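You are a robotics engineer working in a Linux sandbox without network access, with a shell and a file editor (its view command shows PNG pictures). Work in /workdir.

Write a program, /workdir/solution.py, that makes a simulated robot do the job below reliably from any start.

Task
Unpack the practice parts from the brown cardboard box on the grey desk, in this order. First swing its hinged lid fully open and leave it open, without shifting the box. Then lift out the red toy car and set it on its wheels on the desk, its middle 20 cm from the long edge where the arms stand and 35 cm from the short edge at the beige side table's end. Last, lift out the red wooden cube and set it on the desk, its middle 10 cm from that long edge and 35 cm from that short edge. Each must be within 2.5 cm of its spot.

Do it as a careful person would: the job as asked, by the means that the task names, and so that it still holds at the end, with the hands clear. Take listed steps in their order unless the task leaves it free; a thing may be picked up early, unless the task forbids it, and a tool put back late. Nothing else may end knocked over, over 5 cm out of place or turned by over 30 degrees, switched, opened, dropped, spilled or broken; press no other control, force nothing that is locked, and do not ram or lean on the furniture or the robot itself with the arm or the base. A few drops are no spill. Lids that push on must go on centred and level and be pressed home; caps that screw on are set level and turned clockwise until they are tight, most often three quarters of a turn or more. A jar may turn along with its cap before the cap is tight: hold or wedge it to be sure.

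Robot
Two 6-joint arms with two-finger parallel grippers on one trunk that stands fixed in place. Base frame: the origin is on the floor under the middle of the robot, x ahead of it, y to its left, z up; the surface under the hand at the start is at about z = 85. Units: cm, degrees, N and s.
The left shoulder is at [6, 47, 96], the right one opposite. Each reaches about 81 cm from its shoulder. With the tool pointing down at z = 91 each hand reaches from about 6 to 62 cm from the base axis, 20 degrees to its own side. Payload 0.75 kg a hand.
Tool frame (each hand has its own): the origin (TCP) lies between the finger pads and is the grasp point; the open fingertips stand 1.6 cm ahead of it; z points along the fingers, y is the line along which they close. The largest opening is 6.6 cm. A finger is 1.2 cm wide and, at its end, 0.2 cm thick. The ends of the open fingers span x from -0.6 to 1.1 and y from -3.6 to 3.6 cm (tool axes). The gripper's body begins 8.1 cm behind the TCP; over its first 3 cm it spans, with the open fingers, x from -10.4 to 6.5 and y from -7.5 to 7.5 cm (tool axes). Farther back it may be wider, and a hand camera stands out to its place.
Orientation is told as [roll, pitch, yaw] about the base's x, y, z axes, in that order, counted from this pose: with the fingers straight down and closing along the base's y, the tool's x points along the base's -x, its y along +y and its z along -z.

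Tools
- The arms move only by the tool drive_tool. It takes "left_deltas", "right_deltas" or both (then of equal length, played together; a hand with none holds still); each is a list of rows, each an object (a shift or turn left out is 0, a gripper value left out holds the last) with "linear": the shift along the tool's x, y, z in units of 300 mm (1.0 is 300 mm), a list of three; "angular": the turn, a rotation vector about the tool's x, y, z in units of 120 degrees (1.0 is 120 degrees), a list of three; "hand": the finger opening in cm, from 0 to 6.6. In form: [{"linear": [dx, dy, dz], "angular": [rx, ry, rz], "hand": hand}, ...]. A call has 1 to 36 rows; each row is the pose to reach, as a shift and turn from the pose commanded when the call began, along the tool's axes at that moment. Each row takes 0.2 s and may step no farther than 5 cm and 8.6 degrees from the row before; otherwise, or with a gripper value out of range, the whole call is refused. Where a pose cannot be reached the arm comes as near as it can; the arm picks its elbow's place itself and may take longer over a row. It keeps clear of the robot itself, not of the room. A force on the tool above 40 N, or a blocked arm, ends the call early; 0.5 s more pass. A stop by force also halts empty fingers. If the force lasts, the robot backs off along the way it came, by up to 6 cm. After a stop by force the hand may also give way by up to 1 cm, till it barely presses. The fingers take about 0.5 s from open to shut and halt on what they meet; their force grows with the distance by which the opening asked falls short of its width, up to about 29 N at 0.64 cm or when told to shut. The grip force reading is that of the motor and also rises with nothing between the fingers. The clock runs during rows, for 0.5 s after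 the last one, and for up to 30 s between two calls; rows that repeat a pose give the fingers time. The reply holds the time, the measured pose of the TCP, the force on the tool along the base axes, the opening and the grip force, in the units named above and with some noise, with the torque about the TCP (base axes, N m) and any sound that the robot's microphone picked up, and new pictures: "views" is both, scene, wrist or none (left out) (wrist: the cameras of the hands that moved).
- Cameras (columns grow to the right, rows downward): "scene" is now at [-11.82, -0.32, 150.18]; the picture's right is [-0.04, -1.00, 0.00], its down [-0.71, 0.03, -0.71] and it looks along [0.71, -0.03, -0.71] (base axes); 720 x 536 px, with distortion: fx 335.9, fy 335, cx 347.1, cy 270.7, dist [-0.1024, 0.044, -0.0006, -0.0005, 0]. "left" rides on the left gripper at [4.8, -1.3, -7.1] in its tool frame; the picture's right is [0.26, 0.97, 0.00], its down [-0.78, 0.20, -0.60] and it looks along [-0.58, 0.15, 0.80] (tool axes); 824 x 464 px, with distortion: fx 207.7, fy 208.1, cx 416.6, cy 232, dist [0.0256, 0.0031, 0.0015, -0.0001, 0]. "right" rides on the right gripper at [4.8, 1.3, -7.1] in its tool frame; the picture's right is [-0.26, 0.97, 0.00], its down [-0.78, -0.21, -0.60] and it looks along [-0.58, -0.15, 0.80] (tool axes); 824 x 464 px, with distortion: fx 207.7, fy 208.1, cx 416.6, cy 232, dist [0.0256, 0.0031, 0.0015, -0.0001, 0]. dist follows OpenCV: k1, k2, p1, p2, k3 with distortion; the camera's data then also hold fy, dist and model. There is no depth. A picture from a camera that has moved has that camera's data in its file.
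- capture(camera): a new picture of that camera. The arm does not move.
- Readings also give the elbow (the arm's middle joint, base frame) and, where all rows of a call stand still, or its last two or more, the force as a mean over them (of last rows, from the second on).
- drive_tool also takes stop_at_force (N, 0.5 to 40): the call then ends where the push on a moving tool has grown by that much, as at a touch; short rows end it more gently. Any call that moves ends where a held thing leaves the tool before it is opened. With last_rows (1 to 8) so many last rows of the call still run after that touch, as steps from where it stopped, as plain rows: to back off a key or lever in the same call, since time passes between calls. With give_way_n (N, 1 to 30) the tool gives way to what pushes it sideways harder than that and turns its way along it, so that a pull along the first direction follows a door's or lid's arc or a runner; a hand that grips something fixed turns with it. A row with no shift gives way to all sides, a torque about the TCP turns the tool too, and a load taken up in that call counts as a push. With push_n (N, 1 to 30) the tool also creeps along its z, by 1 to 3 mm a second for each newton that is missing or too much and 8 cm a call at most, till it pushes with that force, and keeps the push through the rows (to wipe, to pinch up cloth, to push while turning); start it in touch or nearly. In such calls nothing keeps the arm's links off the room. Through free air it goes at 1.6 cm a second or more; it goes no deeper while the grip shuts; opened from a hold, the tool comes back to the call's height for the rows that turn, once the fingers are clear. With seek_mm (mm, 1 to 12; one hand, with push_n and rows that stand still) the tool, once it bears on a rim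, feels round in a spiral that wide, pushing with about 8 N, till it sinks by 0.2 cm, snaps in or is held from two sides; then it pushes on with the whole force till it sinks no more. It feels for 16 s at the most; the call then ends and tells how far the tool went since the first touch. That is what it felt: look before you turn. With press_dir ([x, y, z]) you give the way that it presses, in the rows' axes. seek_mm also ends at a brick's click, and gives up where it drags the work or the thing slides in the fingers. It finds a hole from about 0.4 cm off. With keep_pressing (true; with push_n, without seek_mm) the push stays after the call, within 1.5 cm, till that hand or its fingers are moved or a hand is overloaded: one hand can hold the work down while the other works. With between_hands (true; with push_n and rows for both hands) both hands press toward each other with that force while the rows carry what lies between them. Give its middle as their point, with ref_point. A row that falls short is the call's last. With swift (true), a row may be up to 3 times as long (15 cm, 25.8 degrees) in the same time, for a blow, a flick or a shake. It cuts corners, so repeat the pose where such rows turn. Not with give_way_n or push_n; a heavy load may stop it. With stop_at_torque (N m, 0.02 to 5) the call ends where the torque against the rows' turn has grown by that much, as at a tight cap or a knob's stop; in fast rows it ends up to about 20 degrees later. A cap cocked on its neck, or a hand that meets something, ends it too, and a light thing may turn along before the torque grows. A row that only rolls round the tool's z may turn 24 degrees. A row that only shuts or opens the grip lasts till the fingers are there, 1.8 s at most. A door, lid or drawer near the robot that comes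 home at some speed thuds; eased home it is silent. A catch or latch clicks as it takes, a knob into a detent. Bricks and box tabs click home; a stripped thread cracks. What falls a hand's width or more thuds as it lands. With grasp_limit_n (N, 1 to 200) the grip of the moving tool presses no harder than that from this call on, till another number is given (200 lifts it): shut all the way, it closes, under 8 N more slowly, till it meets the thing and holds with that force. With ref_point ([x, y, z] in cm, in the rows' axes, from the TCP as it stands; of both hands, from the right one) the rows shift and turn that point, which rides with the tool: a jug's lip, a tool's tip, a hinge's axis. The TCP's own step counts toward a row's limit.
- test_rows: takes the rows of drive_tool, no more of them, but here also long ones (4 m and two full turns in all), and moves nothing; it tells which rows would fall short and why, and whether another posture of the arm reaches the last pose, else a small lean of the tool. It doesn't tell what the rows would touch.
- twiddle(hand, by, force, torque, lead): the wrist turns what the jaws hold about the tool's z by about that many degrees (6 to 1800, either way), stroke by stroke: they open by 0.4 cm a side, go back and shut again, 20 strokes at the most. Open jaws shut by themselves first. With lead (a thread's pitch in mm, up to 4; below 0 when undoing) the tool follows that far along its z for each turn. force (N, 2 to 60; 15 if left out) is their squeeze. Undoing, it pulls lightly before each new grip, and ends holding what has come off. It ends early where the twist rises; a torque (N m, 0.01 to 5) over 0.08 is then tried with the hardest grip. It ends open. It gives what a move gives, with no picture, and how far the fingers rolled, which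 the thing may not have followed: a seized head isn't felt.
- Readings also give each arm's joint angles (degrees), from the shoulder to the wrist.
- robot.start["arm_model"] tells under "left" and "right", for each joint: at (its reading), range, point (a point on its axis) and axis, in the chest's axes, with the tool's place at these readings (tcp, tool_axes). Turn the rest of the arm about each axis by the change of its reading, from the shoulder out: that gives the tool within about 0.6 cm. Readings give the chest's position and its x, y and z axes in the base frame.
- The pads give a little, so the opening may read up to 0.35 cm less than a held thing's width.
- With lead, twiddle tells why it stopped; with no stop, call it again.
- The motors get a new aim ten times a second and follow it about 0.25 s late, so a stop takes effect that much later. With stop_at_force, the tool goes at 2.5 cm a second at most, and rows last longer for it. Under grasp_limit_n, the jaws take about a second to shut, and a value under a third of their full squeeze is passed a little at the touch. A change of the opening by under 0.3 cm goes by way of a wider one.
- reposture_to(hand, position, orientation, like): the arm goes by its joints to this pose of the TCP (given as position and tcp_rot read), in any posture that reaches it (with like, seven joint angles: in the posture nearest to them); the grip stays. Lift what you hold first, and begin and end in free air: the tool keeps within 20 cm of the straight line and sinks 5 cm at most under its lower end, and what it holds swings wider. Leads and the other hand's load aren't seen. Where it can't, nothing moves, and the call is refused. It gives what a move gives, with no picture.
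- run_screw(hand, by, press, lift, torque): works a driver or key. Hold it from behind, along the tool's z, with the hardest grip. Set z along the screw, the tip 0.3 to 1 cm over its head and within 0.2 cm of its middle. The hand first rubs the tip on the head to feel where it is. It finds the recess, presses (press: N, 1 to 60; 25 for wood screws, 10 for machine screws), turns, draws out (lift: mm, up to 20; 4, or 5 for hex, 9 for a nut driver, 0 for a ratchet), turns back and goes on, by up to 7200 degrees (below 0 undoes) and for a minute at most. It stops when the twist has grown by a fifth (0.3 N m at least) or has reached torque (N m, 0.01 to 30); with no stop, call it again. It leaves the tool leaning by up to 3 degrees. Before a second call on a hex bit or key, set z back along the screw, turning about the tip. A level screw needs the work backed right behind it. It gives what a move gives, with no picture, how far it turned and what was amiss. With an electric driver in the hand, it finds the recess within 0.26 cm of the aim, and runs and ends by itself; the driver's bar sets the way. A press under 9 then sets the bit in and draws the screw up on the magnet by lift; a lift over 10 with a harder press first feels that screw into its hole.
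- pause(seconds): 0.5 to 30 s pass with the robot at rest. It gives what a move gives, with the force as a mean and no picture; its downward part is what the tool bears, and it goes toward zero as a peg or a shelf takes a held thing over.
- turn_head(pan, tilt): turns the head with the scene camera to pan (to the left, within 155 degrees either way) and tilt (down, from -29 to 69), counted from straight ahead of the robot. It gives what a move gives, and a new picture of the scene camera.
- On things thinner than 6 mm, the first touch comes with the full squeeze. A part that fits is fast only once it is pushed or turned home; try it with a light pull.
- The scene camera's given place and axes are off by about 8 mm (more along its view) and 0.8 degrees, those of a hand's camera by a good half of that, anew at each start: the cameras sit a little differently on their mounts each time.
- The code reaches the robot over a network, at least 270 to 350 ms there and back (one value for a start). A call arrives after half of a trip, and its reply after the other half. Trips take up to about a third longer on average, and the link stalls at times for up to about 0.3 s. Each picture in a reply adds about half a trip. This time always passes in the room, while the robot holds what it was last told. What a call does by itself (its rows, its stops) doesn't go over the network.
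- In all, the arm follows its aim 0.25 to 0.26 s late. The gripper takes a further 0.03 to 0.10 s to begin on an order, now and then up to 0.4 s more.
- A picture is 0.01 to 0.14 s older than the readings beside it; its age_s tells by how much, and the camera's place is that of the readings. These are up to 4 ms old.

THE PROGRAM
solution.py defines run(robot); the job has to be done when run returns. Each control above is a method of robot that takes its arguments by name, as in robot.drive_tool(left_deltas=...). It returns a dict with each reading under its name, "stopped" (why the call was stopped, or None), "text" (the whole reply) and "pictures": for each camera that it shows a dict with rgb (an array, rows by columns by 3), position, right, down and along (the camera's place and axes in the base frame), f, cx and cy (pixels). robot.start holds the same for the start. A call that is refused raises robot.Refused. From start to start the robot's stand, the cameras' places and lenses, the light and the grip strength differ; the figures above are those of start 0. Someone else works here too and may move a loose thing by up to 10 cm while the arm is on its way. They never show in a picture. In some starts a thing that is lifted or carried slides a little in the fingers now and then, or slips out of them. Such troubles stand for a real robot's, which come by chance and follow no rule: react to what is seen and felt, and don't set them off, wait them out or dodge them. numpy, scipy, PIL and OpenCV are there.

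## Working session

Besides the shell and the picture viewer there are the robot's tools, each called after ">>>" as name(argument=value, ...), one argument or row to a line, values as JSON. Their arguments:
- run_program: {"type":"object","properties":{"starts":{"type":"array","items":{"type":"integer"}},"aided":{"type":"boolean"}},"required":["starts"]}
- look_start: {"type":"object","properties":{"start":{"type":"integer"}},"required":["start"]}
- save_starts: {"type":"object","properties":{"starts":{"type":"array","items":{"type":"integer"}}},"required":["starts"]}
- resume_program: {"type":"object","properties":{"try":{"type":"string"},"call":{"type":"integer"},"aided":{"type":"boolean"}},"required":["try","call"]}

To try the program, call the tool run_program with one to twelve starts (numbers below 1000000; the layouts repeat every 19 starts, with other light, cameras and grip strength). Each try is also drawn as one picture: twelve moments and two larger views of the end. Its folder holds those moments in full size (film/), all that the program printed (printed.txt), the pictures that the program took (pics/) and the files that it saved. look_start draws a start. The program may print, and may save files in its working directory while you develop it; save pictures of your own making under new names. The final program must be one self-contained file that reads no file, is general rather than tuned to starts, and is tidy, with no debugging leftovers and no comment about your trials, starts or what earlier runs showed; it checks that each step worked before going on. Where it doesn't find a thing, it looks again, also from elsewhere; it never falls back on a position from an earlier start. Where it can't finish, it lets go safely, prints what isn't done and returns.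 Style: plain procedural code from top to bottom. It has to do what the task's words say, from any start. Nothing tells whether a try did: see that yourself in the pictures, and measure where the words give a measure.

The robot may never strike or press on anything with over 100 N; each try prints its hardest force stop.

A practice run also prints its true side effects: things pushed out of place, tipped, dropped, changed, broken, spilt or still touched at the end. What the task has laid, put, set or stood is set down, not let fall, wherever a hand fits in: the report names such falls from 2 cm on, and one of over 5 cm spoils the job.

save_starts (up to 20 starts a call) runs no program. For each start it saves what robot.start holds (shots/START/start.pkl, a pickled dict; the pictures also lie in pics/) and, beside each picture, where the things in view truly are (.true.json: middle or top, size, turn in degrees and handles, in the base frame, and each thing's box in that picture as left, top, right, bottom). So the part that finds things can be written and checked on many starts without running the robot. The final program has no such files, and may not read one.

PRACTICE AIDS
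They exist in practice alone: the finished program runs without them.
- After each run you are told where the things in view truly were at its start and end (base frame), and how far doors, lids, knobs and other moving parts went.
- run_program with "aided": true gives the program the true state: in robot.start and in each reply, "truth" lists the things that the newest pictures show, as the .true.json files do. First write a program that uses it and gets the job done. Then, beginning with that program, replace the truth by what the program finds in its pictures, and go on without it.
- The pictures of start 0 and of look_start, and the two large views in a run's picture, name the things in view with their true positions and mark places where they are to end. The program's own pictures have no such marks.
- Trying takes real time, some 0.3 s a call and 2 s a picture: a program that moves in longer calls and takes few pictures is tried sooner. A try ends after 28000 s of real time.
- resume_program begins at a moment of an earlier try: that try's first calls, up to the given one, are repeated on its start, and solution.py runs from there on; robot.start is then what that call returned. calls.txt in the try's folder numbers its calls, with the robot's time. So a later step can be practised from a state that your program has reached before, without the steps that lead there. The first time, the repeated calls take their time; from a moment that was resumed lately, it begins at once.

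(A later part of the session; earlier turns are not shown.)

View /workdir/runs/031_start8808/film.png

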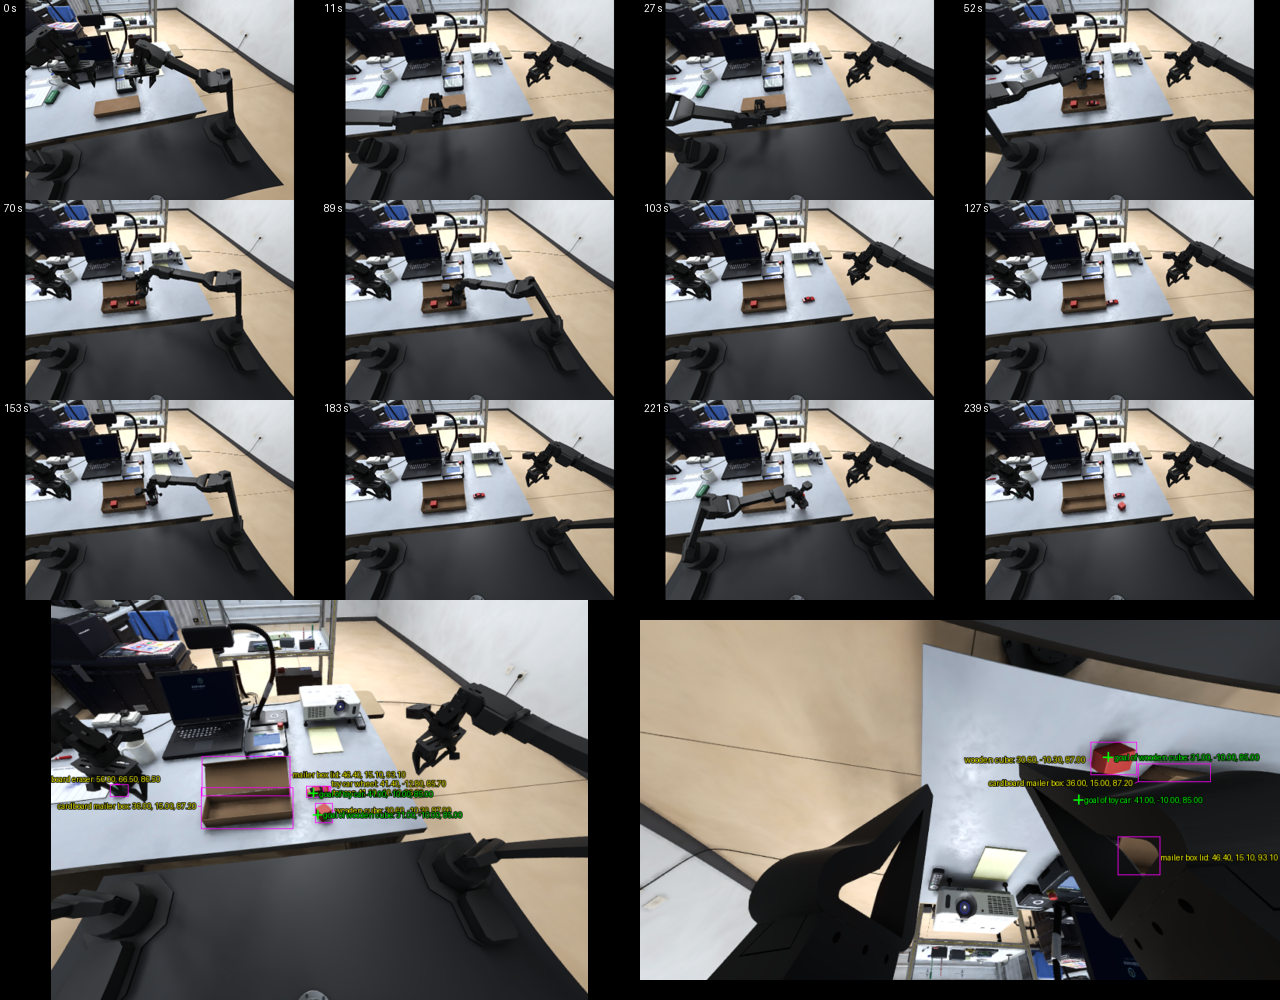

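```bash
cd /workdir && ls runs/031_start8808/pics | head -100; ls runs/031_start8808/film; cat dev/resume.sh; cat dev/build.sh; cat dev/dr.sh; cat dev/slips.py
```

```text
000_left.json
000_left.png
000_right.json
000_right.png
000_scene.json
000_scene.png
001_scene.json
001_scene.png
003_scene.json
003_scene.png
004_left.json
004_left.png
006_left.json
006_left.png
007_left.json
007_left.png
009_left.json
009_left.png
010_left.json
010_left.png
012_left.json
012_left.png
021_left.json
021_left.png
022_left.json
022_left.png
024_left.json
024_left.png
028_left.json
028_left.png
032_scene.json
032_scene.png
033_right.json
033_right.png
035_right.json
035_right.png
037_right.json
037_right.png
038_right.json
038_right.png
051_scene.json
051_scene.png
052_right.json
052_right.png
054_right.json
054_right.png
057_scene.json
057_scene.png
058_right.json
058_right.png
060_right.json
060_right.png
062_right.json
062_right.png
063_right.json
063_right.png
087_scene.json
087_scene.png
088_left.json
088_left.png
089_left.json
089_left.png
091_left.json
091_left.png
092_left.json
092_left.png
114_scene.json
114_scene.png
00_0s.png
01_11s.png
02_27s.png
03_52s.png
04_70s.png
05_89s.png
06_103s.png
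07_127s.png
08_153s.png
09_183s.png
10_221s.png
11_239s.png
#!/bin/bash
# resume.sh 'RUN1 RUN2' scen.py : a build that takes its calibration from one of these tries
cd /workdir; bash dev/build.sh
python3 - "$1" <<'P'
import sys,pickle,base64
J=[]
for r in sys.argv[1].split():
    d=pickle.load(open(f'runs/{r}/log.pkl','rb')); j=d['job']; j['key']=d['log'][0]['chest position'],d['log'][1]['pictures']['scene']['f'] if 'scene' in d['log'][1].get('pictures',{}) else 0
    J.append(j)
open('solution.py','a').write(f'''
import base64 as _b64
_JOBS = _pk.loads(_b64.b64decode({base64.b64encode(pickle.dumps(J))!r}))
def calibrate(job):
    head = job['robot'].drive_tool(right_deltas=[{{"linear": [0, 0, 0]}}], views="scene"); job['now'] = head
    j = min(_JOBS, key=lambda j: abs(j['key'][1] - head['pictures']['scene']['f']))
    for k in ('tint', 'mount', 'box', 'spots', 'level', 'shoulder'): job[k] = j[k]
    job['handled'] = {{'lid'}}; job['box'][4] = 150.
    box = [t for t in head.get('truth') or [] if t['name'] == 'cardboard mailer box']
    if box: job['box'][:2], job['box'][3] = box[0]['centre'][:2], box[0]['yaw'] + 90
def find_box_and_spots(job): pass
''')
P
[ -n "$2" ] && cat dev/$2 >> solution.py; python3 -c "import solution"
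#!/bin/bash
cd /workdir; cat src/[1-9]_*.py > solution.py; cp solution.py dev/sol.py
if [ "$1" != final ]; then cat dev/debug.py >> solution.py; fi
#!/bin/bash
# dr.sh RUN from to [what to keep: car|cube]
awk -v a=$2 -v b=$3 '/^drive/{k=substr($2,2)+0; if(k>=a&&k<=b)print}' /workdir/runs/$1/out.txt | sed -E 's/^drive //; s/ t[0-9.]+ / /; s/ L1[45][0-9.]+//; s/, /,/g; s/\.0\b//g' | sed -E "s/ ${4:-none}\[[^ ]*//" | cut -c1-170
import re,sys,pickle
for run in sys.argv[1:]:
    L=[l.strip() for l in open(f'/workdir/runs/{run}/out.txt')]
    try: log=pickle.load(open(f'/workdir/runs/{run}/log.pkl','rb'))['log']
    except Exception: continue
    held=False; ev=[]
    for i,l in enumerate(L):
        if l.startswith('drive'):
            k=int(re.search(r'#(\d+)',l).group(1)); w=float(re.search(r' w(\S+)',l).group(1))
            st=log[k]['stopped'] or ''
            h='left' if ' l n' in l else 'right'
            if 'left the tool' in st or (held and w<0.5):
                nxt=[x for x in L[i:] if x.startswith('find_things')]
                if nxt and (not ev or ev[-1][1]!=nxt[0]): ev.append((f"#{k} tcp{log[k][h+'_position']}",nxt[0]))
            held=2<w<4.1 and log[k][h+'_grasp_force']>8
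    for a,b in ev: print(run[1:],a,re.sub(r'\[[^\]]*\] inbox','',b[12:]).replace('  ',' '))
```

```bash
cd /workdir && cat src/1_head.py src/4_move.py
```

```text
"""Open the cardboard box, then set its toy car and its cube on their spots on the desk.

Units are cm and degrees, in the base frame unless said otherwise.
A block is (middle, axes as columns, half sizes).
A box pose is [x, y, z of the desk, yaw, lid angle]; the box's own x points to its hinge.
A thing's pose is (middle, axes as columns); its own x is its length and its own z is up.
"""
import functools
import itertools

import cv2
import numpy as np
from scipy.optimize import least_squares
from scipy.spatial.transform import Rotation

HANDS = ("left", "right")
UP = np.array([0.0, 0.0, 1.0])
TOOL_DOWN = np.diag([-1.0, 1.0, -1.0])
SIGNS = np.array(list(itertools.product((-1.0, 1.0), repeat=3)))
DESK_Z = 85.0
PARK = {"left": np.array([28.0, 40.0, 108.0]), "right": np.array([28.0, -38.0, 108.0])}
HEAD_POSES = ((-8, 52), (-22, 46), (10, 56), (-8, 38))
LOOKOUTS = (("left", -1, 4, 18), ("right", -3, -24, 20), ("left", -6, 20, 20))

# The arms: shoulder to wrist when stretched and at most in use, and wrist to TCP.
ARM_LENGTH, MOST_SPAN, HAND_LENGTH = 60.6, 58.8, 20.0
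MOST_BEND, MOST_ROLL = 120.0, 162.0

# The job: each spot is given from the desk's near long edge and from its right short edge.
STEPS = ("lid", "car", "cube")
SPOTS = {"car": (20.0, 35.0), "cube": (10.0, 35.0)}
TOLERANCE = 2.5
CLOSE_ENOUGH = 1.4
ATTEMPTS = 14

# The box: outer sizes, and the lid with the flap that hangs in front of the front wall.
BOX_DEPTH, BOX_LENGTH, BOX_HEIGHT = 10.4, 29.6, 4.5
CARD, BOX_FLOOR = 0.3, 0.4
HINGE = np.array([5.2, 0.0, 4.65])
LID_DEPTH, FLAP_DROP, LID_OPEN = 10.8, 3.65, 150.0

# How far a box pose may be off when its lid's angle is known, or its level, or all but that angle.
LID_KNOWN = (2, 2, 1.5, 3, 0.01)
LEVEL_KNOWN = (2, 2, 0.3, 3, 6)
PLACE_KNOWN = (0.6, 1, 0.4, 1, 8)

# The things: their half sizes, and the middles and half sizes of their red and their dark parts.
HALF = {"car": np.array([4.35, 1.45, 1.38]), "cube": np.array([2.0, 2.0, 2.0])}
RED = {"car": [([-1.68, 0, -0.27], [2.68, 1.42, 0.56]), ([2.6, 0, -0.52], [1.6, 1.42, 0.31]),
               ([1.8, 0, -0.3], [0.9, 1.42, 0.5]), ([-0.7, 0, 1.3], [1.2, 1.23, 0.06])],
       "cube": [([0, 0, 0], [1.95, 1.95, 1.95])]}
DARK = {"car": [([-0.6, 0, 0.55], [1.9, 1.27, 0.2]), ([-0.65, 0, 1.0], [1.45, 1.23, 0.22])]
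        + [([x, y, -0.68], [0.6, 0.2, 0.7]) for x in (-2.65, 2.65) for y in (-1.62, 1.62)],
        "cube": []}
# How a car may lie after a fall: on either side, on its roof, or with one end up on a wall.
TOPPLED, PROPPED = ([113, 0, 0], [-113, 0, 0], [180, 0, 0]), ([0, 35, 0], [0, -35, 0])
RED_BLEED = 0.6
WIDE, NARROW = (2.0, 1.2, 0.8, 0.6), (0.9, 0.6, 0.5)
WAYS = np.array([[np.cos(a), np.sin(a)] for a in np.radians(np.arange(0, 360, 15))])
GRID = (np.mgrid[:40, :40].reshape(2, -1).T + 0.5) / 40

# The gripper, in tool axes; a finger's y counts outward from its pad.
OPEN = 6.6
FINGER_OUTLINE = np.array([[1.16, 0.93, -0.09], [0.85, 0.04, 1.65],
                           [-0.15, 0.01, 1.56], [-1.27, 0.32, -1.59]])
FINGER_SECTIONS = np.array([  # z, least x, greatest x, inner y, outer y
    [-7.2, -2.6, 2.3, 0.7, 2.6], [-5.0, -2.9, 2.7, 0.6, 2.6], [-3.0, -1.9, 2.2, 0.4, 2.35],
    [-1.5, -1.3, 1.45, 0.3, 1.75], [1.6, -0.2, 0.9, 0.0, 0.2]])
HAND_BODY = [  # middle and half sizes of the rail, the camera, the bracket and the wrist
    ([-0.3, 0, -8.6], [2.7, 7.5, 1.2]), ([5.4, 0, -7.9], [1.0, 2.2, 1.0]),
    ([-6.6, 0, -12.0], [3.8, 2.4, 2.2]), ([0, 0, -15.0], [3.5, 3.5, 5.0])]
PAD = np.array([0.3, 0.0, 0.7])
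FINGERTIPS = np.array([0.35, 0.0, 1.6]) + SIGNS * [0.6, 0.2, 0.0]

# Grasps, first for open and then for tight places: how far the fingertips go below the thing's
# middle, the hand's roll, its shift along the thing, and the gap at either finger.
EVEN_GAPS, UNEVEN_GAPS = ((0.6, 0.6), (0.85, 0.85), (1.25, 1.25)), ((0.1, 0.7), (0.7, 0.1))
GRASPS = {"car": (([0.93], [0], [0, -0.5, 0.5], EVEN_GAPS),
                  ([0.93], [0, -13, 13, -26, 26, -42, 42], [0, -0.7, 0.7], UNEVEN_GAPS)),
          "cube": (([1.1, 0.5], [0], [0], EVEN_GAPS),
                   ([0.5, -0.1, -0.6], [0], [0, -0.6, 0.6], UNEVEN_GAPS))}
LEAST_ROOM = ((-0.25, 0.1), (-0.8, 0.7))  # for the fingers and for the hand's body
LIFT = 7.0

# The tilts at which a thing may be let go, each with its cost: upright, about to fall on its
# wheels, about to fall on its side.
SET_TILTS = ((0, 0.0), (38, 4.0), (126, 7.0))

# The hook: the left hand with one finger above the other, and that lower finger's tip.
HOOK_LEVEL = np.array([[0.0, 0.0, 1.0], [1.0, 0.0, 0.0], [0.0, 1.0, 0.0]])
HOOK_TIP = np.array([0.35, -3.3, 1.68])
HOOK_PATH = np.array([  # lid angle; the tip's place out from the hinge and under the lid; pitch
    [0, 10.4, 4.1, 37], [1, 10.23, 3.9, 37], [3.5, 10.08, 3.87, 37], [8.5, 9.94, 3.86, 37],
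    [14, 9.87, 3.75, 37], [19.5, 9.8, 3.63, 37], [25, 9.69, 3.47, 37], [32, 9.53, 3.42, 37],
    [45, 9.0, 3.3, 37], [60, 8.5, 2.5, 37], [75, 8.5, 1.5, 37], [90, 8.5, 0.5, 37],
    [105, 8.5, 0.3, 40], [135, 8.5, 0.3, 50], [143, 8.5, 0.3, 55]])
FLAP_CLEAR = 32


class Setback(Exception):
    """An attempt went wrong; the hand backs off and the step begins again with a new look."""


class GiveUp(Exception):
    """A step cannot be done."""


# ---------------------------------------------------------------- geometry

def unit(v):
    return v / np.maximum(np.linalg.norm(v, axis=-1, keepdims=True), 1e-9)


def turn(vector):
    return Rotation.from_rotvec(np.array(vector, float), degrees=True).as_matrix()


def turn_vector(matrix):
    return Rotation.from_matrix(matrix).as_rotvec(degrees=True)


def heading(v):
    return np.degrees(np.arctan2(v[1], v[0]))


def box_point(box, point):
    return box[:3] + turn(UP * box[3]) @ point


def in_box_axes(box, point):
    return (point - box[:3]) @ turn(UP * box[3])


def is_in_box(box, point):
    return np.all(np.abs(in_box_axes(box, point)[:2]) < [BOX_DEPTH / 2, BOX_LENGTH / 2])


def floor_under(box, point):
    return box[2] + BOX_FLOOR * is_in_box(box, point)


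def lid_point(angle, out, under):
    """A point in the box's axes, so far out from the hinge and so far under the lid."""
    return HINGE + turn([0, angle, 0]) @ [-out, 0, -under]


def box_blocks(box):
    """The floor, the four walls, the lid and its flap."""
    d, l, h, c = BOX_DEPTH / 2, BOX_LENGTH / 2, BOX_HEIGHT / 2, CARD / 2
    level, swung = np.eye(3), turn([0, box[4], 0])
    parts = [([0, 0, BOX_FLOOR / 2], level, [d - c, l - c, BOX_FLOOR / 2])]
    for side in (-1, 1):
        parts.append(([side * (d - c), 0, h], level, [c, l, h]))
        parts.append(([0, side * (l - c), h], level, [d, c, h]))
    parts.append((lid_point(box[4], LID_DEPTH / 2, 0), swung, [LID_DEPTH / 2, l, c]))
    parts.append((lid_point(box[4], LID_DEPTH - c, FLAP_DROP / 2), swung, [c, l, FLAP_DROP / 2]))
    frame = turn(UP * box[3])
    return [(box[:3] + frame @ at, frame @ axes, np.array(half)) for at, axes, half in parts]


def solid_box(box):
    return box[:3], turn(UP * box[3]), np.array([BOX_DEPTH / 2, BOX_LENGTH / 2, BOX_HEIGHT])


def thick_walls(box):
    """The walls as seen from inside, so thick that no finger is ever planned beyond one."""
    _, frame, half = solid_box(box)
    return [(box_point(box, side * way * (half - CARD + 2)), frame,
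             np.where(way, 2, half + [4, 4, 0])) for way in np.eye(3)[:2] for side in (-1, 1)]


def edge_samples(blocks, step):
    """Points along all edges of the blocks, and the edges' directions there."""
    points, directions = [], []
    for middle, axes, half in blocks:
        for k in range(3):
            count = max(1, round(2 * half[k] / step))
            along = ((np.arange(count) + 0.5) / count * 2 - 1) * half[k]
            local = np.repeat(SIGNS[SIGNS[:, k] > 0] * half, count, axis=0)
            local[:, k] = np.tile(along, 4)
            points.append(middle + local @ axes.T)
            directions.append(np.tile(axes[:, k], (len(local), 1)))
    return np.vstack(points), np.vstack(directions)


def frame_points(parts, step):
    """The corners of upright blocks, each a middle and half sizes, and points on their edges."""
    blocks = [(np.array(middle), np.eye(3), np.array(half)) for middle, half in parts]
    return np.vstack([edge_samples(blocks, step)[0]]
                     + [middle + SIGNS * half for middle, _, half in blocks])


def rest_height(name, axes):
    """How high a thing's middle is when it rests on something, turned as it is."""
    return max(np.abs(axes[2]) @ half - axes[2] @ at for at, half in RED[name] + DARK[name])


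def tilt_of(axes):
    return np.degrees(np.arccos(np.clip(axes[2, 2], -1, 1)))


def hit_depth(origin, rays, blocks):
    """How far along each ray the first block is met; infinite where none is."""
    depth = np.full(len(rays), np.inf)
    for middle, axes, half in blocks:
        start, way = (origin - middle) @ axes, rays @ axes + 1e-12
        a, b = (-half - start) / way, (half - start) / way
        near, far = np.minimum(a, b).max(1).clip(0), np.maximum(a, b).min(1)
        depth = np.where(near < far, np.minimum(depth, near), depth)
    return depth


def rays_hit(origin, rays, blocks, length=np.inf):
    return hit_depth(origin, rays, blocks) < length


def distance_to(points, blocks):
    """The least distance from any of the points to any of the blocks; below 0 inside one."""
    least = np.inf
    for middle, axes, half in blocks:
        over = np.abs((points - middle) @ axes) - half
        gap = np.linalg.norm(np.maximum(over, 0), axis=1) + np.minimum(over.max(1), 0)
        least = min(least, gap.min())
    return least


def finger_blocks(opening, margin=0.0):
    """Both fingers as stacks of thin slices, in tool axes."""
    blocks = []
    for z in np.arange(1.4, -7.2, -0.4):
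        x0, x1, y0, y1 = (np.interp(z, FINGER_SECTIONS[:, 0], column)
                          for column in FINGER_SECTIONS.T[1:])
        half = np.array([(x1 - x0) / 2, (y1 - y0) / 2, 0.2]) + margin
        for side in (-1, 1):
            middle = np.array([(x0 + x1) / 2, side * (opening + y0 + y1) / 2, z])
            blocks.append((middle, np.eye(3), half))
    return blocks


# ---------------------------------------------------------------- moving the arms

def arm_at(job, hand, tcp, pointing):
    """The span from shoulder to wrist, the wrist's bend, and the axis that it bends about."""
    to_wrist = tcp - HAND_LENGTH * pointing - job["shoulder"][hand]
    span = np.linalg.norm(to_wrist)
    droop = np.arccos(min(span / ARM_LENGTH, 1.0))
    under = unit(np.cross(np.cross(UP, to_wrist), to_wrist))
    forearm = np.cos(droop) * to_wrist / span + np.sin(droop) * under
    return span, np.degrees(np.arccos(forearm @ pointing)), unit(np.cross(forearm, pointing))


def roll_at(job, hand, tcp, tool):
    axis = arm_at(job, hand, tcp, tool[:, 2])[2]
    return np.degrees(np.arctan2(-axis @ tool[:, 0], axis @ tool[:, 1]))


def tool_with_roll(job, hand, tcp, pointing, roll):
    closing = turn(-pointing * roll) @ arm_at(job, hand, tcp, pointing)[2]
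    return np.column_stack([np.cross(closing, pointing), closing, pointing])


def strain(job, hand, tcp, tool):
    """0 for an easy pose, growing toward the arm's limits, infinite beyond them."""
    span, bend, _ = arm_at(job, hand, tcp, tool[:, 2])
    roll = abs(roll_at(job, hand, tcp, tool))
    if not (20 < span < MOST_SPAN and 20 < bend < MOST_BEND - 5 and roll < MOST_ROLL):
        return np.inf
    return (max(0.0, span - 54) / 3.5) ** 2 + max(0.0, roll - 135) / 30 + max(0.0, 35 - bend) / 15


def within_reach(job, hand, tcp, tool):
    """The pose, drawn toward the shoulder as far as the arm's length or its wrist calls for."""
    inward = unit(job["shoulder"][hand] + HAND_LENGTH * tool[:, 2] - tcp)
    for shift in np.arange(0, 12, 0.2):
        span, bend, _ = arm_at(job, hand, tcp + shift * inward, tool[:, 2])
        if span < MOST_SPAN and bend < MOST_BEND:
            break
    return tcp + shift * inward, tool


def path_between(job, hand, start, end, pace):
    """Poses, a row apart, along a straight line on which the wrist keeps within its roll."""
    rolls = [roll_at(job, hand, *pose) for pose in (start, end)]
    poses, effort = [start], [0.0]
    for s in np.linspace(0, 1, 121)[1:]:
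        tcp = (1 - s) * start[0] + s * end[0]
        pointing = unit((1 - s) * start[1][:, 2] + s * end[1][:, 2])
        tool = tool_with_roll(job, hand, tcp, pointing, (1 - s) * rolls[0] + s * rolls[1])
        swing = np.linalg.norm(turn_vector(poses[-1][1].T @ tool))
        effort.append(effort[-1] + max(np.linalg.norm(tcp - poses[-1][0]) / pace, swing / 6))
        poses.append((tcp, tool))
    marks = np.linspace(0, effort[-1], int(effort[-1]) + 2)[1:-1]
    return [poses[k] for k in np.searchsorted(effort, marks)] + [end]


def drive(job, hand, rows, **options):
    try:
        job["now"] = job["robot"].drive_tool(**{hand + "_deltas": rows}, **options)
    except job["robot"].Refused as refusal:
        raise Setback(f"a move of the {hand} arm was refused: {refusal}") from None
    if job["now"]["stopped"]:
        raise Setback(f"the {hand} arm was stopped: {job['now']['stopped']}")


def move(job, hand, poses, pace=2.5, opening=None, look=False):
    """Move through the poses, counting from the measured one so that the arm's lag is made up."""
    path = [tool_pose(job["now"], hand)]
    for pose in poses:
        path += path_between(job, hand, path[-1], within_reach(job, hand, *pose), pace)
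    if look:
        path.append(path[-1])
    for first in range(1, len(path), 26):
        tcp, tool = path[first - 1]
        rows = [{"linear": ((at - tcp) @ tool / 30).tolist(),
                 "angular": (turn_vector(tool.T @ axes) / 120).tolist()}
                for at, axes in path[first:first + 26]]
        if opening is not None:
            rows[0]["hand"] = float(opening)
        drive(job, hand, rows, **({"views": "wrist"} if look and first + 26 >= len(path) else {}))
        if np.linalg.norm(tool_pose(job["now"], hand)[0] - path[:first + 26][-1][0]) > 5:
            raise Setback(f"the {hand} arm fell short of its aim")


def nudge(job, hand, shift, pace=1.0):
    """Shift the hand's aim without turning it."""
    tcp, tool = tool_pose(job["now"], hand)
    move(job, hand, [(tcp + shift, tool)], pace)


def set_fingers(job, hand, opening):
    drive(job, hand, [{"linear": [0, 0, 0], "hand": float(opening)}] * 3)
    return job["now"][hand + "_gripper_width"]


def park(job, hand):
    """Draw the hand back along its fingers, up, and out of the head's view of the work."""
    tcp, tool = tool_pose(job["now"], hand)
    poses = []
    if tcp[2] < DESK_Z + 18:
        back = tcp + 7 * unit(UP - tool[:, 2]) if tool[2, 2] < -0.7 else tcp - 6 * tool[:, 2]
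        high = back + UP * max(0.0, DESK_Z + 17 - back[2]) - 3 * tool[:, 2]
        poses = [(back, tool), (high, tool)]
    if poses or np.linalg.norm(tcp - PARK[hand]) > 3:
        rest = tool_with_roll(job, hand, PARK[hand], -UP, 0)
        move(job, hand, poses + [(PARK[hand], rest)], pace=3.0)


# ---------------------------------------------------------------- looking

def view_of(job, camera):
    return make_view(job["now"], camera, job["mount"].get(camera), job["tint"][camera])


def head_view(job):
    drive(job, "right", [{"linear": [0, 0, 0]}], views="scene")
    return view_of(job, "scene")


def hand_look(job, hand, guess, twist, spread):
    """The hand's view, set right by the box in it; that box, the twist and the matched share.

    The twist is the turn by which the hand truly differs from its reading.
    """
    view = view_of(job, hand)
    box, twist, share = max((fit_box(view, guess, spread, twist, 3, reaches)
                             for reaches in ((40, 20, 10), (14, 8))), key=lambda fit: fit[2])
    if share > 0.5:
        view["place"] = view["pivot"] + turn(twist) @ (view["place"] - view["pivot"])
        view["axes"] = turn(twist) @ view["axes"]
        view["fingers"] = [(view["pivot"] + turn(twist) @ (middle - view["pivot"]),
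                            turn(twist) @ axes, half) for middle, axes, half in view["fingers"]]
    return view, box, twist, share


def calibrate(job):
    """Each camera's colour cast, and each hand camera's mount."""
    job["tint"] = {camera: find_tint(make_view(job["now"], camera))
                   for camera in ("scene",) + HANDS}
    fits = {hand: find_mount(make_view(job["now"], hand)) for hand in HANDS}
    for hand, side in zip(HANDS, (1, -1)):
        for x, y in ((34, 42), (36, 22)):
            if fits[hand][1] < 0.85:
                move(job, hand, [(np.array([x, side * y, DESK_Z + 16]), TOOL_DOWN)],
                     opening=OPEN, look=True)
                fits[hand] = max(fits[hand], find_mount(make_view(job["now"], hand)),
                                 key=lambda fit: fit[1])
    job["mount"] = {hand: fit[0] for hand, fit in fits.items()}


def find_box_and_spots(job):
    """Turn the head till it sees the shut box and the desk's corner, and leave it there."""
    for number, (pan, tilt) in enumerate(HEAD_POSES * 2):
        if number == len(HEAD_POSES):
            for hand in HANDS:
                park(job, hand)
        job["now"] = job["robot"].turn_head(pan=pan, tilt=tilt)
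        view = view_of(job, "scene")
        job["box"] = spot_box(view)
        job["spots"] = None if job["box"] is None else find_spots(view, job["box"])
        if job["spots"]:
            return
    raise GiveUp("the box and the desk's corner were not found")


def track_box(job, view):
    """Find the box anew in the head's picture, shut, open or half open."""
    box, spread = job["box"], [3, 3, 0.01, 5, 8]
    if box[4] > 90:
        fit = fit_box(view, np.r_[box[:4], LID_OPEN], spread[:4] + [0.01], reaches=(8, 5))
        if fit[2] > 0.7:
            job["box"] = fit[0]
            return
    shut = spot_box(view, box[2])
    if shut is not None:
        job["box"] = shut
        return
    brown = np.float32(view["brown"]) - 0.5

    def overlap(pose):
        mask = np.zeros(brown.shape, np.uint8)
        for middle, axes, half in box_blocks(pose):
            corners = to_pixels(view, to_camera(view, middle + (SIGNS * half) @ axes.T))
            cv2.fillConvexPoly(mask, cv2.convexHull(np.int32(corners.round())), 1)
        return cv2.sumElems(brown * mask)[0]

    shifts, fits = np.arange(-12, 13, 2), []
    for lid in (0, 45, 90, LID_OPEN):
        guess = max((np.r_[box[:4] + [x, y, 0, 0], lid] for x in shifts for y in shifts),
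                    key=overlap)
        fits.append(fit_box(view, guess, spread, reaches=(14, 8, 5)))
    box, _, share = max(fits, key=lambda fit: fit[2])
    if share < 0.45:
        raise Setback("the box is not to be made out")
    job["box"] = box
```

```bash
cd /workdir && python3 - <<'P'
from PIL import Image
d='runs/031_start8808/pics/'
names=['038_right','052_right','054_right','058_right','060_right','063_right']
W=Image.new('RGB',(1648,464*3))
for i,n in enumerate(names):
    W.paste(Image.open(d+n+'.png'),((i%2)*824,(i//2)*464))
W=W.resize((1236,1044))
W.save('/tmp/a.png')
S=Image.new('RGB',(1200,400))
for i,n in enumerate(['051_scene','057_scene','087_scene']):
    S.paste(Image.open(d+n+'.png').crop((190,170,390,370)).resize((400,400)),(i*400,0))
S.save('/tmp/b.png')
P
bash dev/build.sh; cat dev/debug.py | head -80
```

```text
# ---- development only
import pickle as _pk, time as _tm, traceback as _tb
np.set_printoptions(precision=2, suppress=True, linewidth=200)
_log = []; _out = []
def _say(*a):
    _out.append(' '.join(str(x) for x in a))
def _tr(r):
    o = []
    for t in r.get('truth') or []:
        n = t['name']
        if n == 'cardboard mailer box': o.append(f"B{t['centre'][:2]}/{t['yaw']}")
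        if n == 'mailer box lid': o.append(f"L{t['now']}")
        if n in ('toy car', 'wooden cube'): o.append(f"{n[-4:]}{t['centre']}/{t['yaw']}/{t['tilt']}")
    return ' '.join(o)
def _wrap(name, show):
    f = globals().get(name)
    if f is None: return
    def g(*a, **k):
        r = f(*a, **k)
        try: _say(name, show(r, *a, **k))
        except Exception as e: _say(name, 'ERR', e)
        return r
    globals()[name] = g
def _drv(r, job, hand, rows, **k):
    n = job['now']; _log.append({k2: v for k2, v in n.items() if k2 != 'text'})
    return f"#{len(_log)-1} t{n['t']} {hand[0]} n{len(rows)} {n[hand+'_position']} {n[hand+'_tcp_rot']} F{n[hand+'_ft_force']} w{n[hand+'_gripper_width']} {_tr(n)}"
_wrap('drive', _drv)
_wrap('hand_look', lambda r, job, hand, *a, **k: f"   box{r[1]} tw{r[2]} sh{r[3]:.2f}" + (f" tip{hook_tip(job, r[1], r[2]) + [5.2, 0, 0]}" if hand == 'left' else ''))
_wrap('find_box_and_spots', lambda r, job: f"{job['box']} {job['spots']}")
_wrap('track_box', lambda r, job, v: f"{job['box']}")
_wrap('find_things', lambda r, v, b, *a: ' '.join(f"{n}{p[0]} inbox{in_box_axes(b, p[0])} yaw{heading(p[1][:, 0]):.0f} up{p[1][2, 2]:.1f}" for n, p in r.items()))
_wrap('plan_move', lambda r, *a, **k: r and {k2: (np.round(v, 2) if not isinstance(v, (str, tuple)) else (v if isinstance(v, str) else (v[0].round(1), v[1][:, 2].round(2), v[1][:, 1].round(2)))) for k2, v in r.items()})
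_run = run
def run(robot):
    t0 = _tm.process_time(); jobs = []
    cal = calibrate
    def spy(job):
        jobs.append(job); return cal(job)
    globals()['calibrate'] = spy
    try:
        _run(robot)
    except Exception:
        print(_tb.format_exc()[-700:])
    finally:
        globals()['calibrate'] = cal
        _say('cpu', _tm.process_time() - t0)
        open('out.txt', 'w').write('\n'.join(_out) + '\n')
        _pk.dump({'log': _log, 'job': {k: v for k, v in jobs[0].items() if k not in ('robot', 'now')}}, open('log.pkl', 'wb'))
        _log.clear(); _out.clear()
```

View /tmp/a.png

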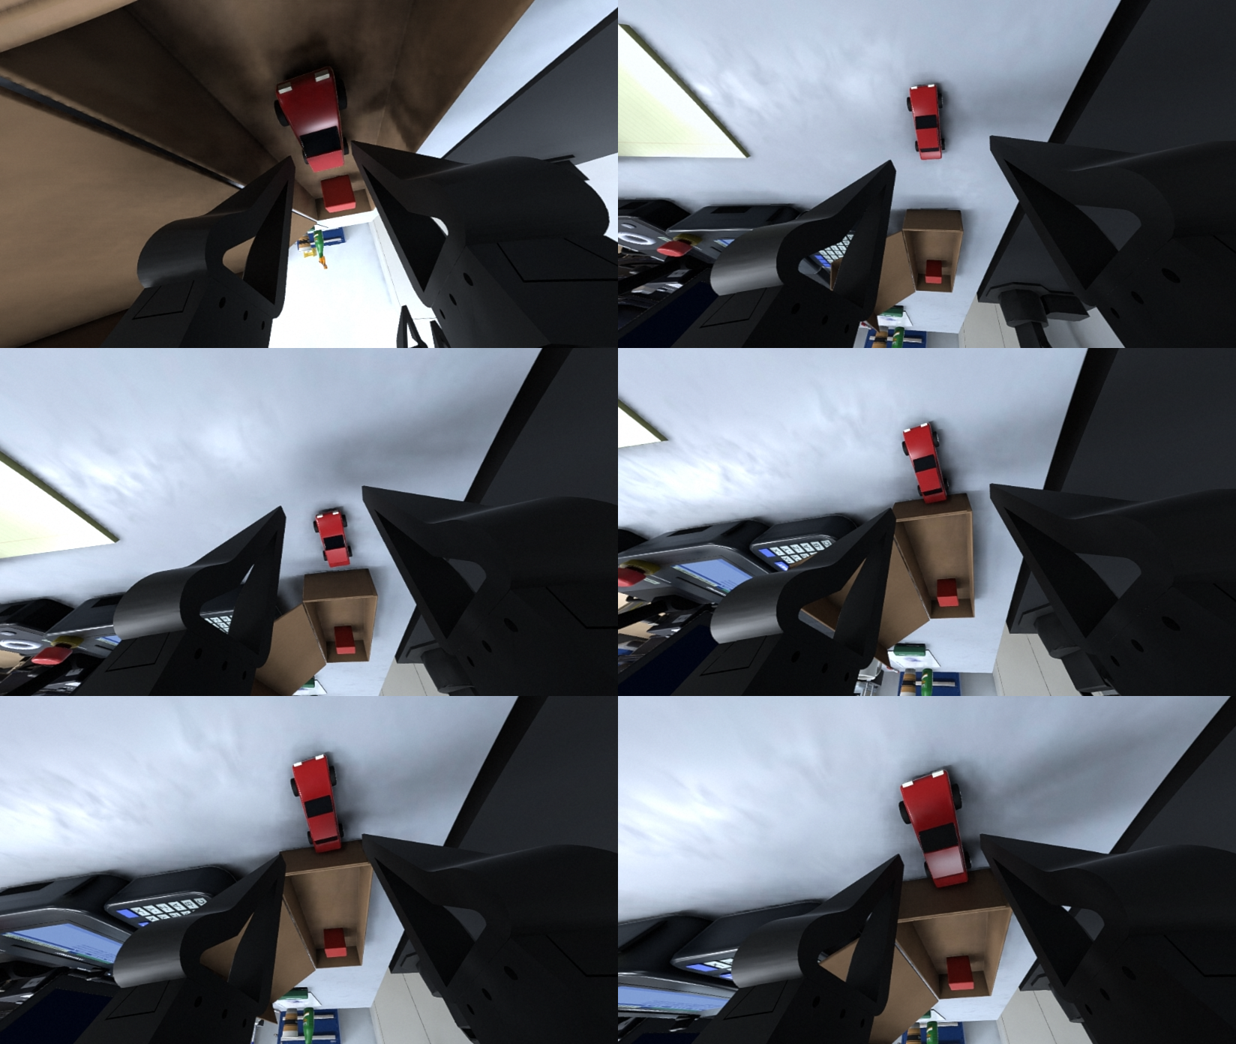

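View /tmp/b.png

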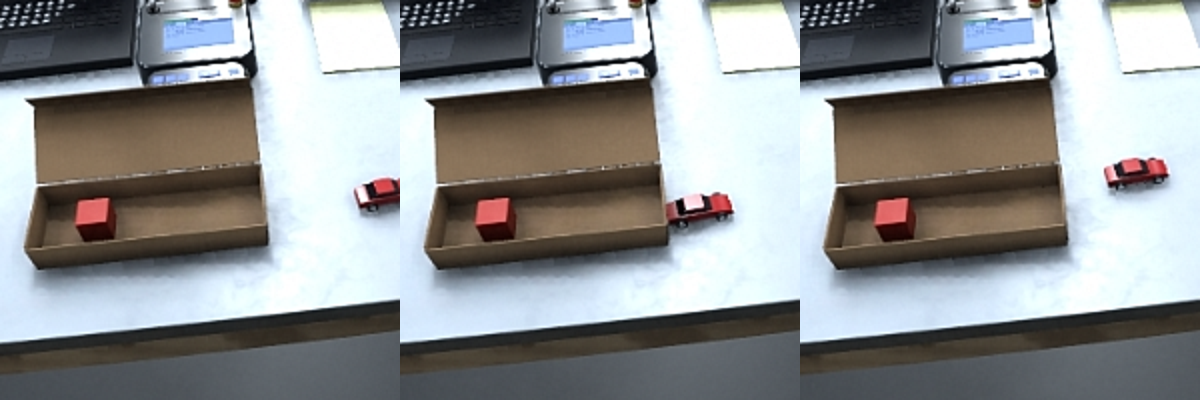

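>>> run_program(
  starts=[8808],
  aided=true,
)

```text
start 8808: the program ran to its end; ended at 182 s after 70 calls; force stops 0; side effects: none; picture: runs/032_start8808/film.png
truly, at the start (base frame, cm): mailer box lid middle [34.4, 15.0, 89.3], turned to -0.0 degrees (shut 0.0, open 150.0); grey desk front strip top [33.5, 25.0, 85.0], turned -90.0 degrees; cardboard mailer box middle [35.5, 15.0, 87.2], turned -90.0 degrees; pendant reset key middle [60.2, 6.6, 89.7], slid to -0.0 (shut 0.0, open 0.2)
truly, at the end (base frame, cm): mailer box lid middle [46.4, 15.0, 93.1], turned to 150.0 degrees (shut 0.0, open 150.0); toy car middle [41.0, -10.2, 86.6], turned -90.0 degrees; grey desk front strip top [33.5, 25.0, 85.0], turned -90.0 degrees; wooden cube middle [30.6, -10.7, 87.0], turned -149.0 degrees; cardboard mailer box middle [36.0, 14.9, 87.2], turned -89.0 degrees; toy car wheel middle [41.0, -12.9, 85.7], turned to -6.1 degrees (shut 0.0, open 360.0); toy car wheel middle [41.0, -7.6, 85.7], turned to -13.0 degrees (shut 0.0, open 360.0); board eraser middle [56.0, 66.5, 86.5], turned -6.0 degrees
truly, parts that move: mailer box lid turns from 0 (shut) to 150 (open) degrees: -0 at the start, -0 to 150 on the way, 150 at the end; pendant reset key slides from 0 (shut) to 2 (open) mm: -0 at the start, -0 to -0 on the way, -0 at the end; toy car wheel turns from 0 (shut) to 360 (open) degrees: 2.4 at the start, 0.3 to 2.4 on the way, 0.8 at the end; pendant teach switch turns from 0 (shut) to 70 (open) degrees: 0 at the start, 0 to 0 on the way, 0 at the end; emergency stop button slides from 0 (shut) to 4 (open) mm: 0 at the start, 0 to 0 on the way, 0 at the end; laptop space bar slides from 0 (shut) to 2 (open) mm: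 -0 at the start, -0 to -0 on the way, -0 at the end; toy car wheel turns from 0 (shut) to 360 (open) degrees: 0.8 at the start, 0.8 to 0.8 on the way, 0.8 at the end; toy car wheel turns from 0 (shut) to 360 (open) degrees: 1 at the start, 1 to 1 on the way, 1 at the end
Done: the lid is open, and the car and the cube are on their spots.
```

```bash
cd /workdir && cat > solution.py <<'P'
def run(robot):
    def show(r):
        print(r['t'], r['right_position'], r['right_tcp_rot'], r['right_gripper_width'], r['right_grasp_force'], r.get('stopped'),
              [(t['name'], t['centre'], t['yaw'], t['tilt']) for t in r.get('truth') or [] if t['name'] == 'toy car'])
    show(robot.start)
    for _ in range(2):
        show(robot.drive_tool(right_deltas=[{"linear": [0, 0, 0]}], views="both"))
P
```

```text
(no output)
```

>>> resume_program(
  try="031_start8808",
  call=33,
  aided=true,
)

```text
start 8808: the program ran to its end; ended at 99 s after 2 calls; force stops 0; side effects: car red was dropped, not set down; toy car was let fall 6 cm into its place; picture: runs/033_start8808/film.png
truly, at the start (base frame, cm): mailer box lid middle [34.4, 15.0, 89.3], turned to -0.0 degrees (shut 0.0, open 150.0); grey desk front strip top [33.5, 25.0, 85.0], turned -90.0 degrees; cardboard mailer box middle [35.5, 15.0, 87.2], turned -90.0 degrees; pendant reset key middle [60.2, 6.6, 89.7], slid to -0.0 (shut 0.0, open 0.2)
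truly, at the end (base frame, cm): mailer box lid middle [46.4, 15.0, 93.1], turned to 150.0 degrees (shut 0.0, open 150.0); toy car middle [36.6, -16.4, 86.6], turned -85.0 degrees; grey desk front strip top [33.5, 25.0, 85.0], turned -90.0 degrees; wooden cube middle [36.0, 21.9, 87.4], turned -90.0 degrees; toy car wheel middle [36.3, -13.8, 85.7], turned to 145.2 degrees (shut 0.0, open 360.0); toy car wheel middle [36.8, -19.1, 85.7], turned to 343.0 degrees (shut 0.0, open 360.0); pendant reset key middle [60.2, 6.6, 89.7], slid to -0.0 (shut 0.0, open 0.2); cardboard mailer box middle [36.0, 14.9, 87.2], turned -90.0 degrees; teach pendant middle [64.9, 8.7, 88.1], turned -89.0 degrees; note pad middle [73.5, -18.1, 85.3], turned -90.0 degrees; emergency stop button middle [77.4, 1.8, 92.3], slid to 0.0 (shut 0.0, open 0.4); board eraser middle [56.0, 66.5, 86.5], turned -6.0 degrees
truly, parts that move: mailer box lid turns from 0 (shut) to 150 (open) degrees: -0 at the start, -0 to 150 on the way, 150 at the end; pendant reset key slides from 0 (shut) to 2 (open) mm: -0 at the start, -0 to -0 on the way, -0 at the end; pendant teach switch turns from 0 (shut) to 70 (open) degrees: 0 at the start, 0 to 0 on the way, 0 at the end; emergency stop button slides from 0 (shut) to 4 (open) mm: 0 at the start, 0 to 0 on the way, 0 at the end; laptop space bar slides from 0 (shut) to 2 (open) mm: -0 at the start, -0 to -0 on the way, -0 at the end; toy car wheel turns from 0 (shut) to 360 (open) degrees: 145.2 at the start, 145.2 to 145.2 on the way, 145.2 at the end; toy car wheel turns from 0 (shut) to 360 (open) degrees: 343 at the start, 343 to 343 on the way, 343 at the end
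96.3 [41.47, -12.19, 94.54] [3.9, -29.7, 86.6] 0.0 25.9 None []
97.3 [41.44, -12.28, 94.58] [4.0, -29.7, 86.6] 0.0 25.8 stopped in row 1 (right hand): the held thing left the tool; the commanded pose is now the measured one [('toy car', [36.6, -16.4, 86.6], -85.0, 0)]
98.7 [41.44, -12.27, 94.58] [4.0, -29.7, 86.6] 0.0 25.8 None [('toy car', [36.6, -16.4, 86.6], -85.0, 0)]
```

>>> resume_program(
  try="031_start8808",
  call=61,
  aided=true,
)

```text
start 8808: the program ran to its end; ended at 177 s after 2 calls; force stops 0; side effects: car red is still touched; toy car was let fall 5 cm into its place; picture: runs/034_start8808/film.png
truly, at the start (base frame, cm): mailer box lid middle [34.4, 15.0, 89.3], turned to -0.0 degrees (shut 0.0, open 150.0); grey desk front strip top [33.5, 25.0, 85.0], turned -90.0 degrees; cardboard mailer box middle [35.5, 15.0, 87.2], turned -90.0 degrees; pendant reset key middle [60.2, 6.6, 89.7], slid to -0.0 (shut 0.0, open 0.2)
truly, at the end (base frame, cm): mailer box lid middle [46.4, 15.0, 93.1], turned to 150.0 degrees (shut 0.0, open 150.0); toy car middle [41.1, -10.2, 86.6], turned -85.0 degrees; grey desk front strip top [33.5, 25.0, 85.0], turned -90.0 degrees; wooden cube middle [36.0, 22.0, 87.4], turned -90.0 degrees; toy car wheel middle [40.9, -7.5, 85.8], turned to -792.7 degrees (shut 0.0, open 360.0); toy car wheel middle [41.4, -12.8, 85.7], turned to -622.8 degrees (shut 0.0, open 360.0); pendant reset key middle [60.2, 6.6, 89.7], slid to -0.0 (shut 0.0, open 0.2); cardboard mailer box middle [36.0, 15.0, 87.2], turned -90.0 degrees; teach pendant middle [64.9, 8.7, 88.1], turned -89.0 degrees; note pad middle [73.5, -18.1, 85.3], turned -90.0 degrees; emergency stop button middle [77.4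, 1.8, 92.3], slid to 0.0 (shut 0.0, open 0.4); board eraser middle [56.0, 66.5, 86.5], turned -6.0 degrees; pendant teach switch middle [77.6, 15.8, 90.9], turned to 0.0 degrees (shut 0.0, open 70.0)
truly, parts that move: mailer box lid turns from 0 (shut) to 150 (open) degrees: -0 at the start, -0 to 150 on the way, 150 at the end; pendant reset key slides from 0 (shut) to 2 (open) mm: -0 at the start, -0 to -0 on the way, -0 at the end; toy car wheel turns from 0 (shut) to 360 (open) degrees: 82.3 at the start, 82.3 to 82.3 on the way, 82.3 at the end; toy car wheel turns from 0 (shut) to 360 (open) degrees: 280.1 at the start, 280.1 to 280.1 on the way, 280.1 at the end; emergency stop button slides from 0 (shut) to 4 (open) mm: 0 at the start, 0 to 0 on the way, 0 at the end; toy car wheel turns from 0 (shut) to 360 (open) degrees: 145.2 at the start, 145.2 to 145.2 on the way, 145.2 at the end; toy car wheel turns from 0 (shut) to 360 (open) degrees: 343 at the start, 343 to 343 on the way, 343 at the end; toy car wheel turns from 0 (shut) to 360 (open) degrees: -397.6 at the start, -397.6 to -397.6 on the way, -397.6 at the end
174.2 [41.38, -10.7, 86.85] [2.1, -4.0, 92.3] 2.81 32.9 None [('toy car', [41.1, -10.1, 86.6], -85.0, 1)]
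175.2 [41.38, -10.72, 86.85] [2.1, -4.0, 92.3] 2.81 32.8 None [('toy car', [41.1, -10.1, 86.6], -85.0, 1)]
176.7 [41.38, -10.73, 86.86] [2.1, -4.0, 92.3] 2.81 32.3 None [('toy car', [41.1, -10.2, 86.6], -85.0, 1)]
```

```bash
cd /workdir && cat > solution.py <<'P'
def run(robot):
    def show(r):
        print(r['t'], r['right_position'], r['right_tcp_rot'], r['right_gripper_width'], r['right_grasp_force'], r.get('stopped'),
              [(t['name'], t['centre'], t['yaw'], t['tilt']) for t in r.get('truth') or [] if t['name'] == 'toy car'])
    show(robot.start)
    show(robot.drive_tool(right_deltas=[{"linear": [0, 0, 0]}], views="both"))
P
for r in $(ls runs | grep -E '^0(1|2)'); do [ -f runs/$r/log.pkl ] && grep -q -i "slipped\|left the tool" runs/$r/printed.txt && python3 dev/slips.py $r; done 2>/dev/null | cut -c1-170 | tail -30
```

```text
18_start31 #50 tcp[33.9, 17.35, 93.11] car[ 4.79 -24.78  1.38] yaw-89 up1.0 cube[-2.75 8.02 2.4 ] yaw95 up1.0
18_start32 #51 tcp[28.35, 39.83, 107.84] car[ 5.52 -24.26  1.38] yaw-91 up1.0 cube[-0.74 7.89 2.4 ] yaw1 up1.0
22_start11 #50 tcp[28.28, -37.78, 107.91] car[ -0.91 -27.93  1.38] yaw-126 up1.0 cube[0.19 7.33 2.35] yaw-0 up1.0
22_start11 #81 tcp[28.12, 40.42, 108.21] car[ 5.06 -24.24  1.38] yaw-96 up1.0 cube[ 1.58 -10.83  2.35] yaw-1 up1.0
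22_start3 #55 tcp[28.18, -38.04, 108.24] car[ 4.21 -31.55  1.36] yaw93 up-1.0 cube[0.45 7.18 2.35] yaw-3 up1.0
22_start3 #166 tcp[28.5, -37.79, 107.66] car[ 10.56 -25.91  1.68] yaw82 up-0.4 cube[0.47 7.19 2.35] yaw-3 up1.0
22_start4 #78 tcp[28.14, -37.82, 107.9] car[ 7.47 -28.8  1.38] yaw-40 up1.0 cube[0.31 7.07 2.35] yaw88 up1.0
23_start17 #30 tcp[28.07, -37.74, 108.07] car[-3.31 -4.52 1.78] yaw-89 up1.0 cube[0.32 7.13 2.35] yaw-1 up1.0
23_start4 #80 tcp[28.33, 39.76, 107.87] car[ 5.37 -25.73  1.38] yaw-89 up1.0 cube[-1.38 12.39 2.35] yaw90 up1.0
23_start8 #98 tcp[34.12, 12.18, 94.22] cube[0.5 1.44 2.35] yaw1 up1.0
23_start9 #47 tcp[43.39, -14.87, 91.47] car[ -0.67 -30.89  1.38] yaw-146 up1.0 cube[0.56 7.25 2.35] yaw-3 up1.0
23_start9 #57 tcp[28.16, -37.92, 108.03] car[ -1.  -32.12  1.38] yaw-177 up1.0 cube[0.47 7.21 2.35] yaw-4 up1.0
23_start9 #77 tcp[28.07, -37.85, 107.95] car[ -4.25 -29.8  1.36] yaw148 up-1.0 cube[0.61 7.29 2.35] yaw-1 up1.0
27_start43 #51 tcp[37.26, 21.83, 93.62] car[ 4.29 -24.72  1.38] yaw-89 up1.0 cube[0.89 6.9 2.35] yaw-4 up1.0
29_start3 #30 tcp[28.41, -37.74, 107.76] car[-0.65 -9.89 1.78] yaw-107 up1.0 cube[0.42 7.18 2.35] yaw-3 up1.0
29_start3 #39 tcp[28.15, -37.8, 107.7] car[-1.6 -8.86 1.78] yaw-108 up1.0 cube[0.49 7.2 2.35] yaw-2 up1.0
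29_start5 #43 tcp[28.28, -37.49, 107.63] car[ 2.22 -10.54  3.38] yaw-83 up0.9 cube[0.19 7.21 2.35] yaw0 up1.0
29_start9 #51 tcp[28.28, 39.83, 108.08] car[ 4.78 -25.4  1.37] yaw-92 up1.0 cube[1.05 8.22 2.35] yaw-17 up1.0
```

>>> resume_program(
  try="031_start8808",
  call=50,
  aided=true,
)

```text
start 8808: the program ran to its end; ended at 162 s after 1 calls; force stops 0; side effects: toy car was let fall 4 cm into its place; picture: runs/035_start8808/film.png
truly, at the start (base frame, cm): mailer box lid middle [34.4, 15.0, 89.3], turned to -0.0 degrees (shut 0.0, open 150.0); grey desk front strip top [33.5, 25.0, 85.0], turned -90.0 degrees; cardboard mailer box middle [35.5, 15.0, 87.2], turned -90.0 degrees; pendant reset key middle [60.2, 6.6, 89.7], slid to -0.0 (shut 0.0, open 0.2)
truly, at the end (base frame, cm): mailer box lid middle [46.4, 15.0, 93.1], turned to 150.0 degrees (shut 0.0, open 150.0); toy car middle [35.7, -12.8, 86.6], turned -83.0 degrees; grey desk front strip top [33.5, 25.0, 85.0], turned -90.0 degrees; wooden cube middle [36.0, 22.0, 87.4], turned -90.0 degrees; toy car wheel middle [35.4, -10.2, 85.7], turned to -287.5 degrees (shut 0.0, open 360.0); toy car wheel middle [36.1, -15.4, 85.7], turned to 8.8 degrees (shut 0.0, open 360.0); pendant reset key middle [60.2, 6.6, 89.7], slid to -0.0 (shut 0.0, open 0.2); cardboard mailer box middle [36.0, 15.0, 87.2], turned -90.0 degrees; teach pendant middle [64.9, 8.7, 88.1], turned -89.0 degrees; note pad middle [73.5, -18.1, 85.3], turned -90.0 degrees; emergency stop button middle [77.4, 1.8, 92.3], slid to 0.0 (shut 0.0, open 0.4); board eraser middle [56.0, 66.5, 86.5], turned -6.0 degrees
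truly, parts that move: mailer box lid turns from 0 (shut) to 150 (open) degrees: -0 at the start, -0 to 150 on the way, 150 at the end; pendant reset key slides from 0 (shut) to 2 (open) mm: -0 at the start, -0 to -0 on the way, -0 at the end; toy car wheel turns from 0 (shut) to 360 (open) degrees: 82.3 at the start, 82.3 to 82.3 on the way, 82.3 at the end; toy car wheel turns from 0 (shut) to 360 (open) degrees: 280.1 at the start, 280.1 to 280.1 on the way, 280.1 at the end; emergency stop button slides from 0 (shut) to 4 (open) mm: 0 at the start, 0 to 0 on the way, 0 at the end; toy car wheel turns from 0 (shut) to 360 (open) degrees: 145.2 at the start, 145.2 to 145.2 on the way, 145.2 at the end; toy car wheel turns from 0 (shut) to 360 (open) degrees: 343 at the start, 343 to 343 on the way, 343 at the end; toy car wheel turns from 0 (shut) to 360 (open) degrees: -397.6 at the start, -397.6 to -397.6 on the way, -397.6 at the end
160.3 [41.25, -11.09, 90.97] [5.1, -0.8, 92.5] 0.0 23.3 None [('toy car', [35.7, -12.8, 86.6], -83.0, 0)]
161.4 [41.25, -11.12, 90.99] [5.1, -0.8, 92.5] 0.0 23.2 None [('toy car', [35.7, -12.8, 86.6], -83.0, 0)]
```

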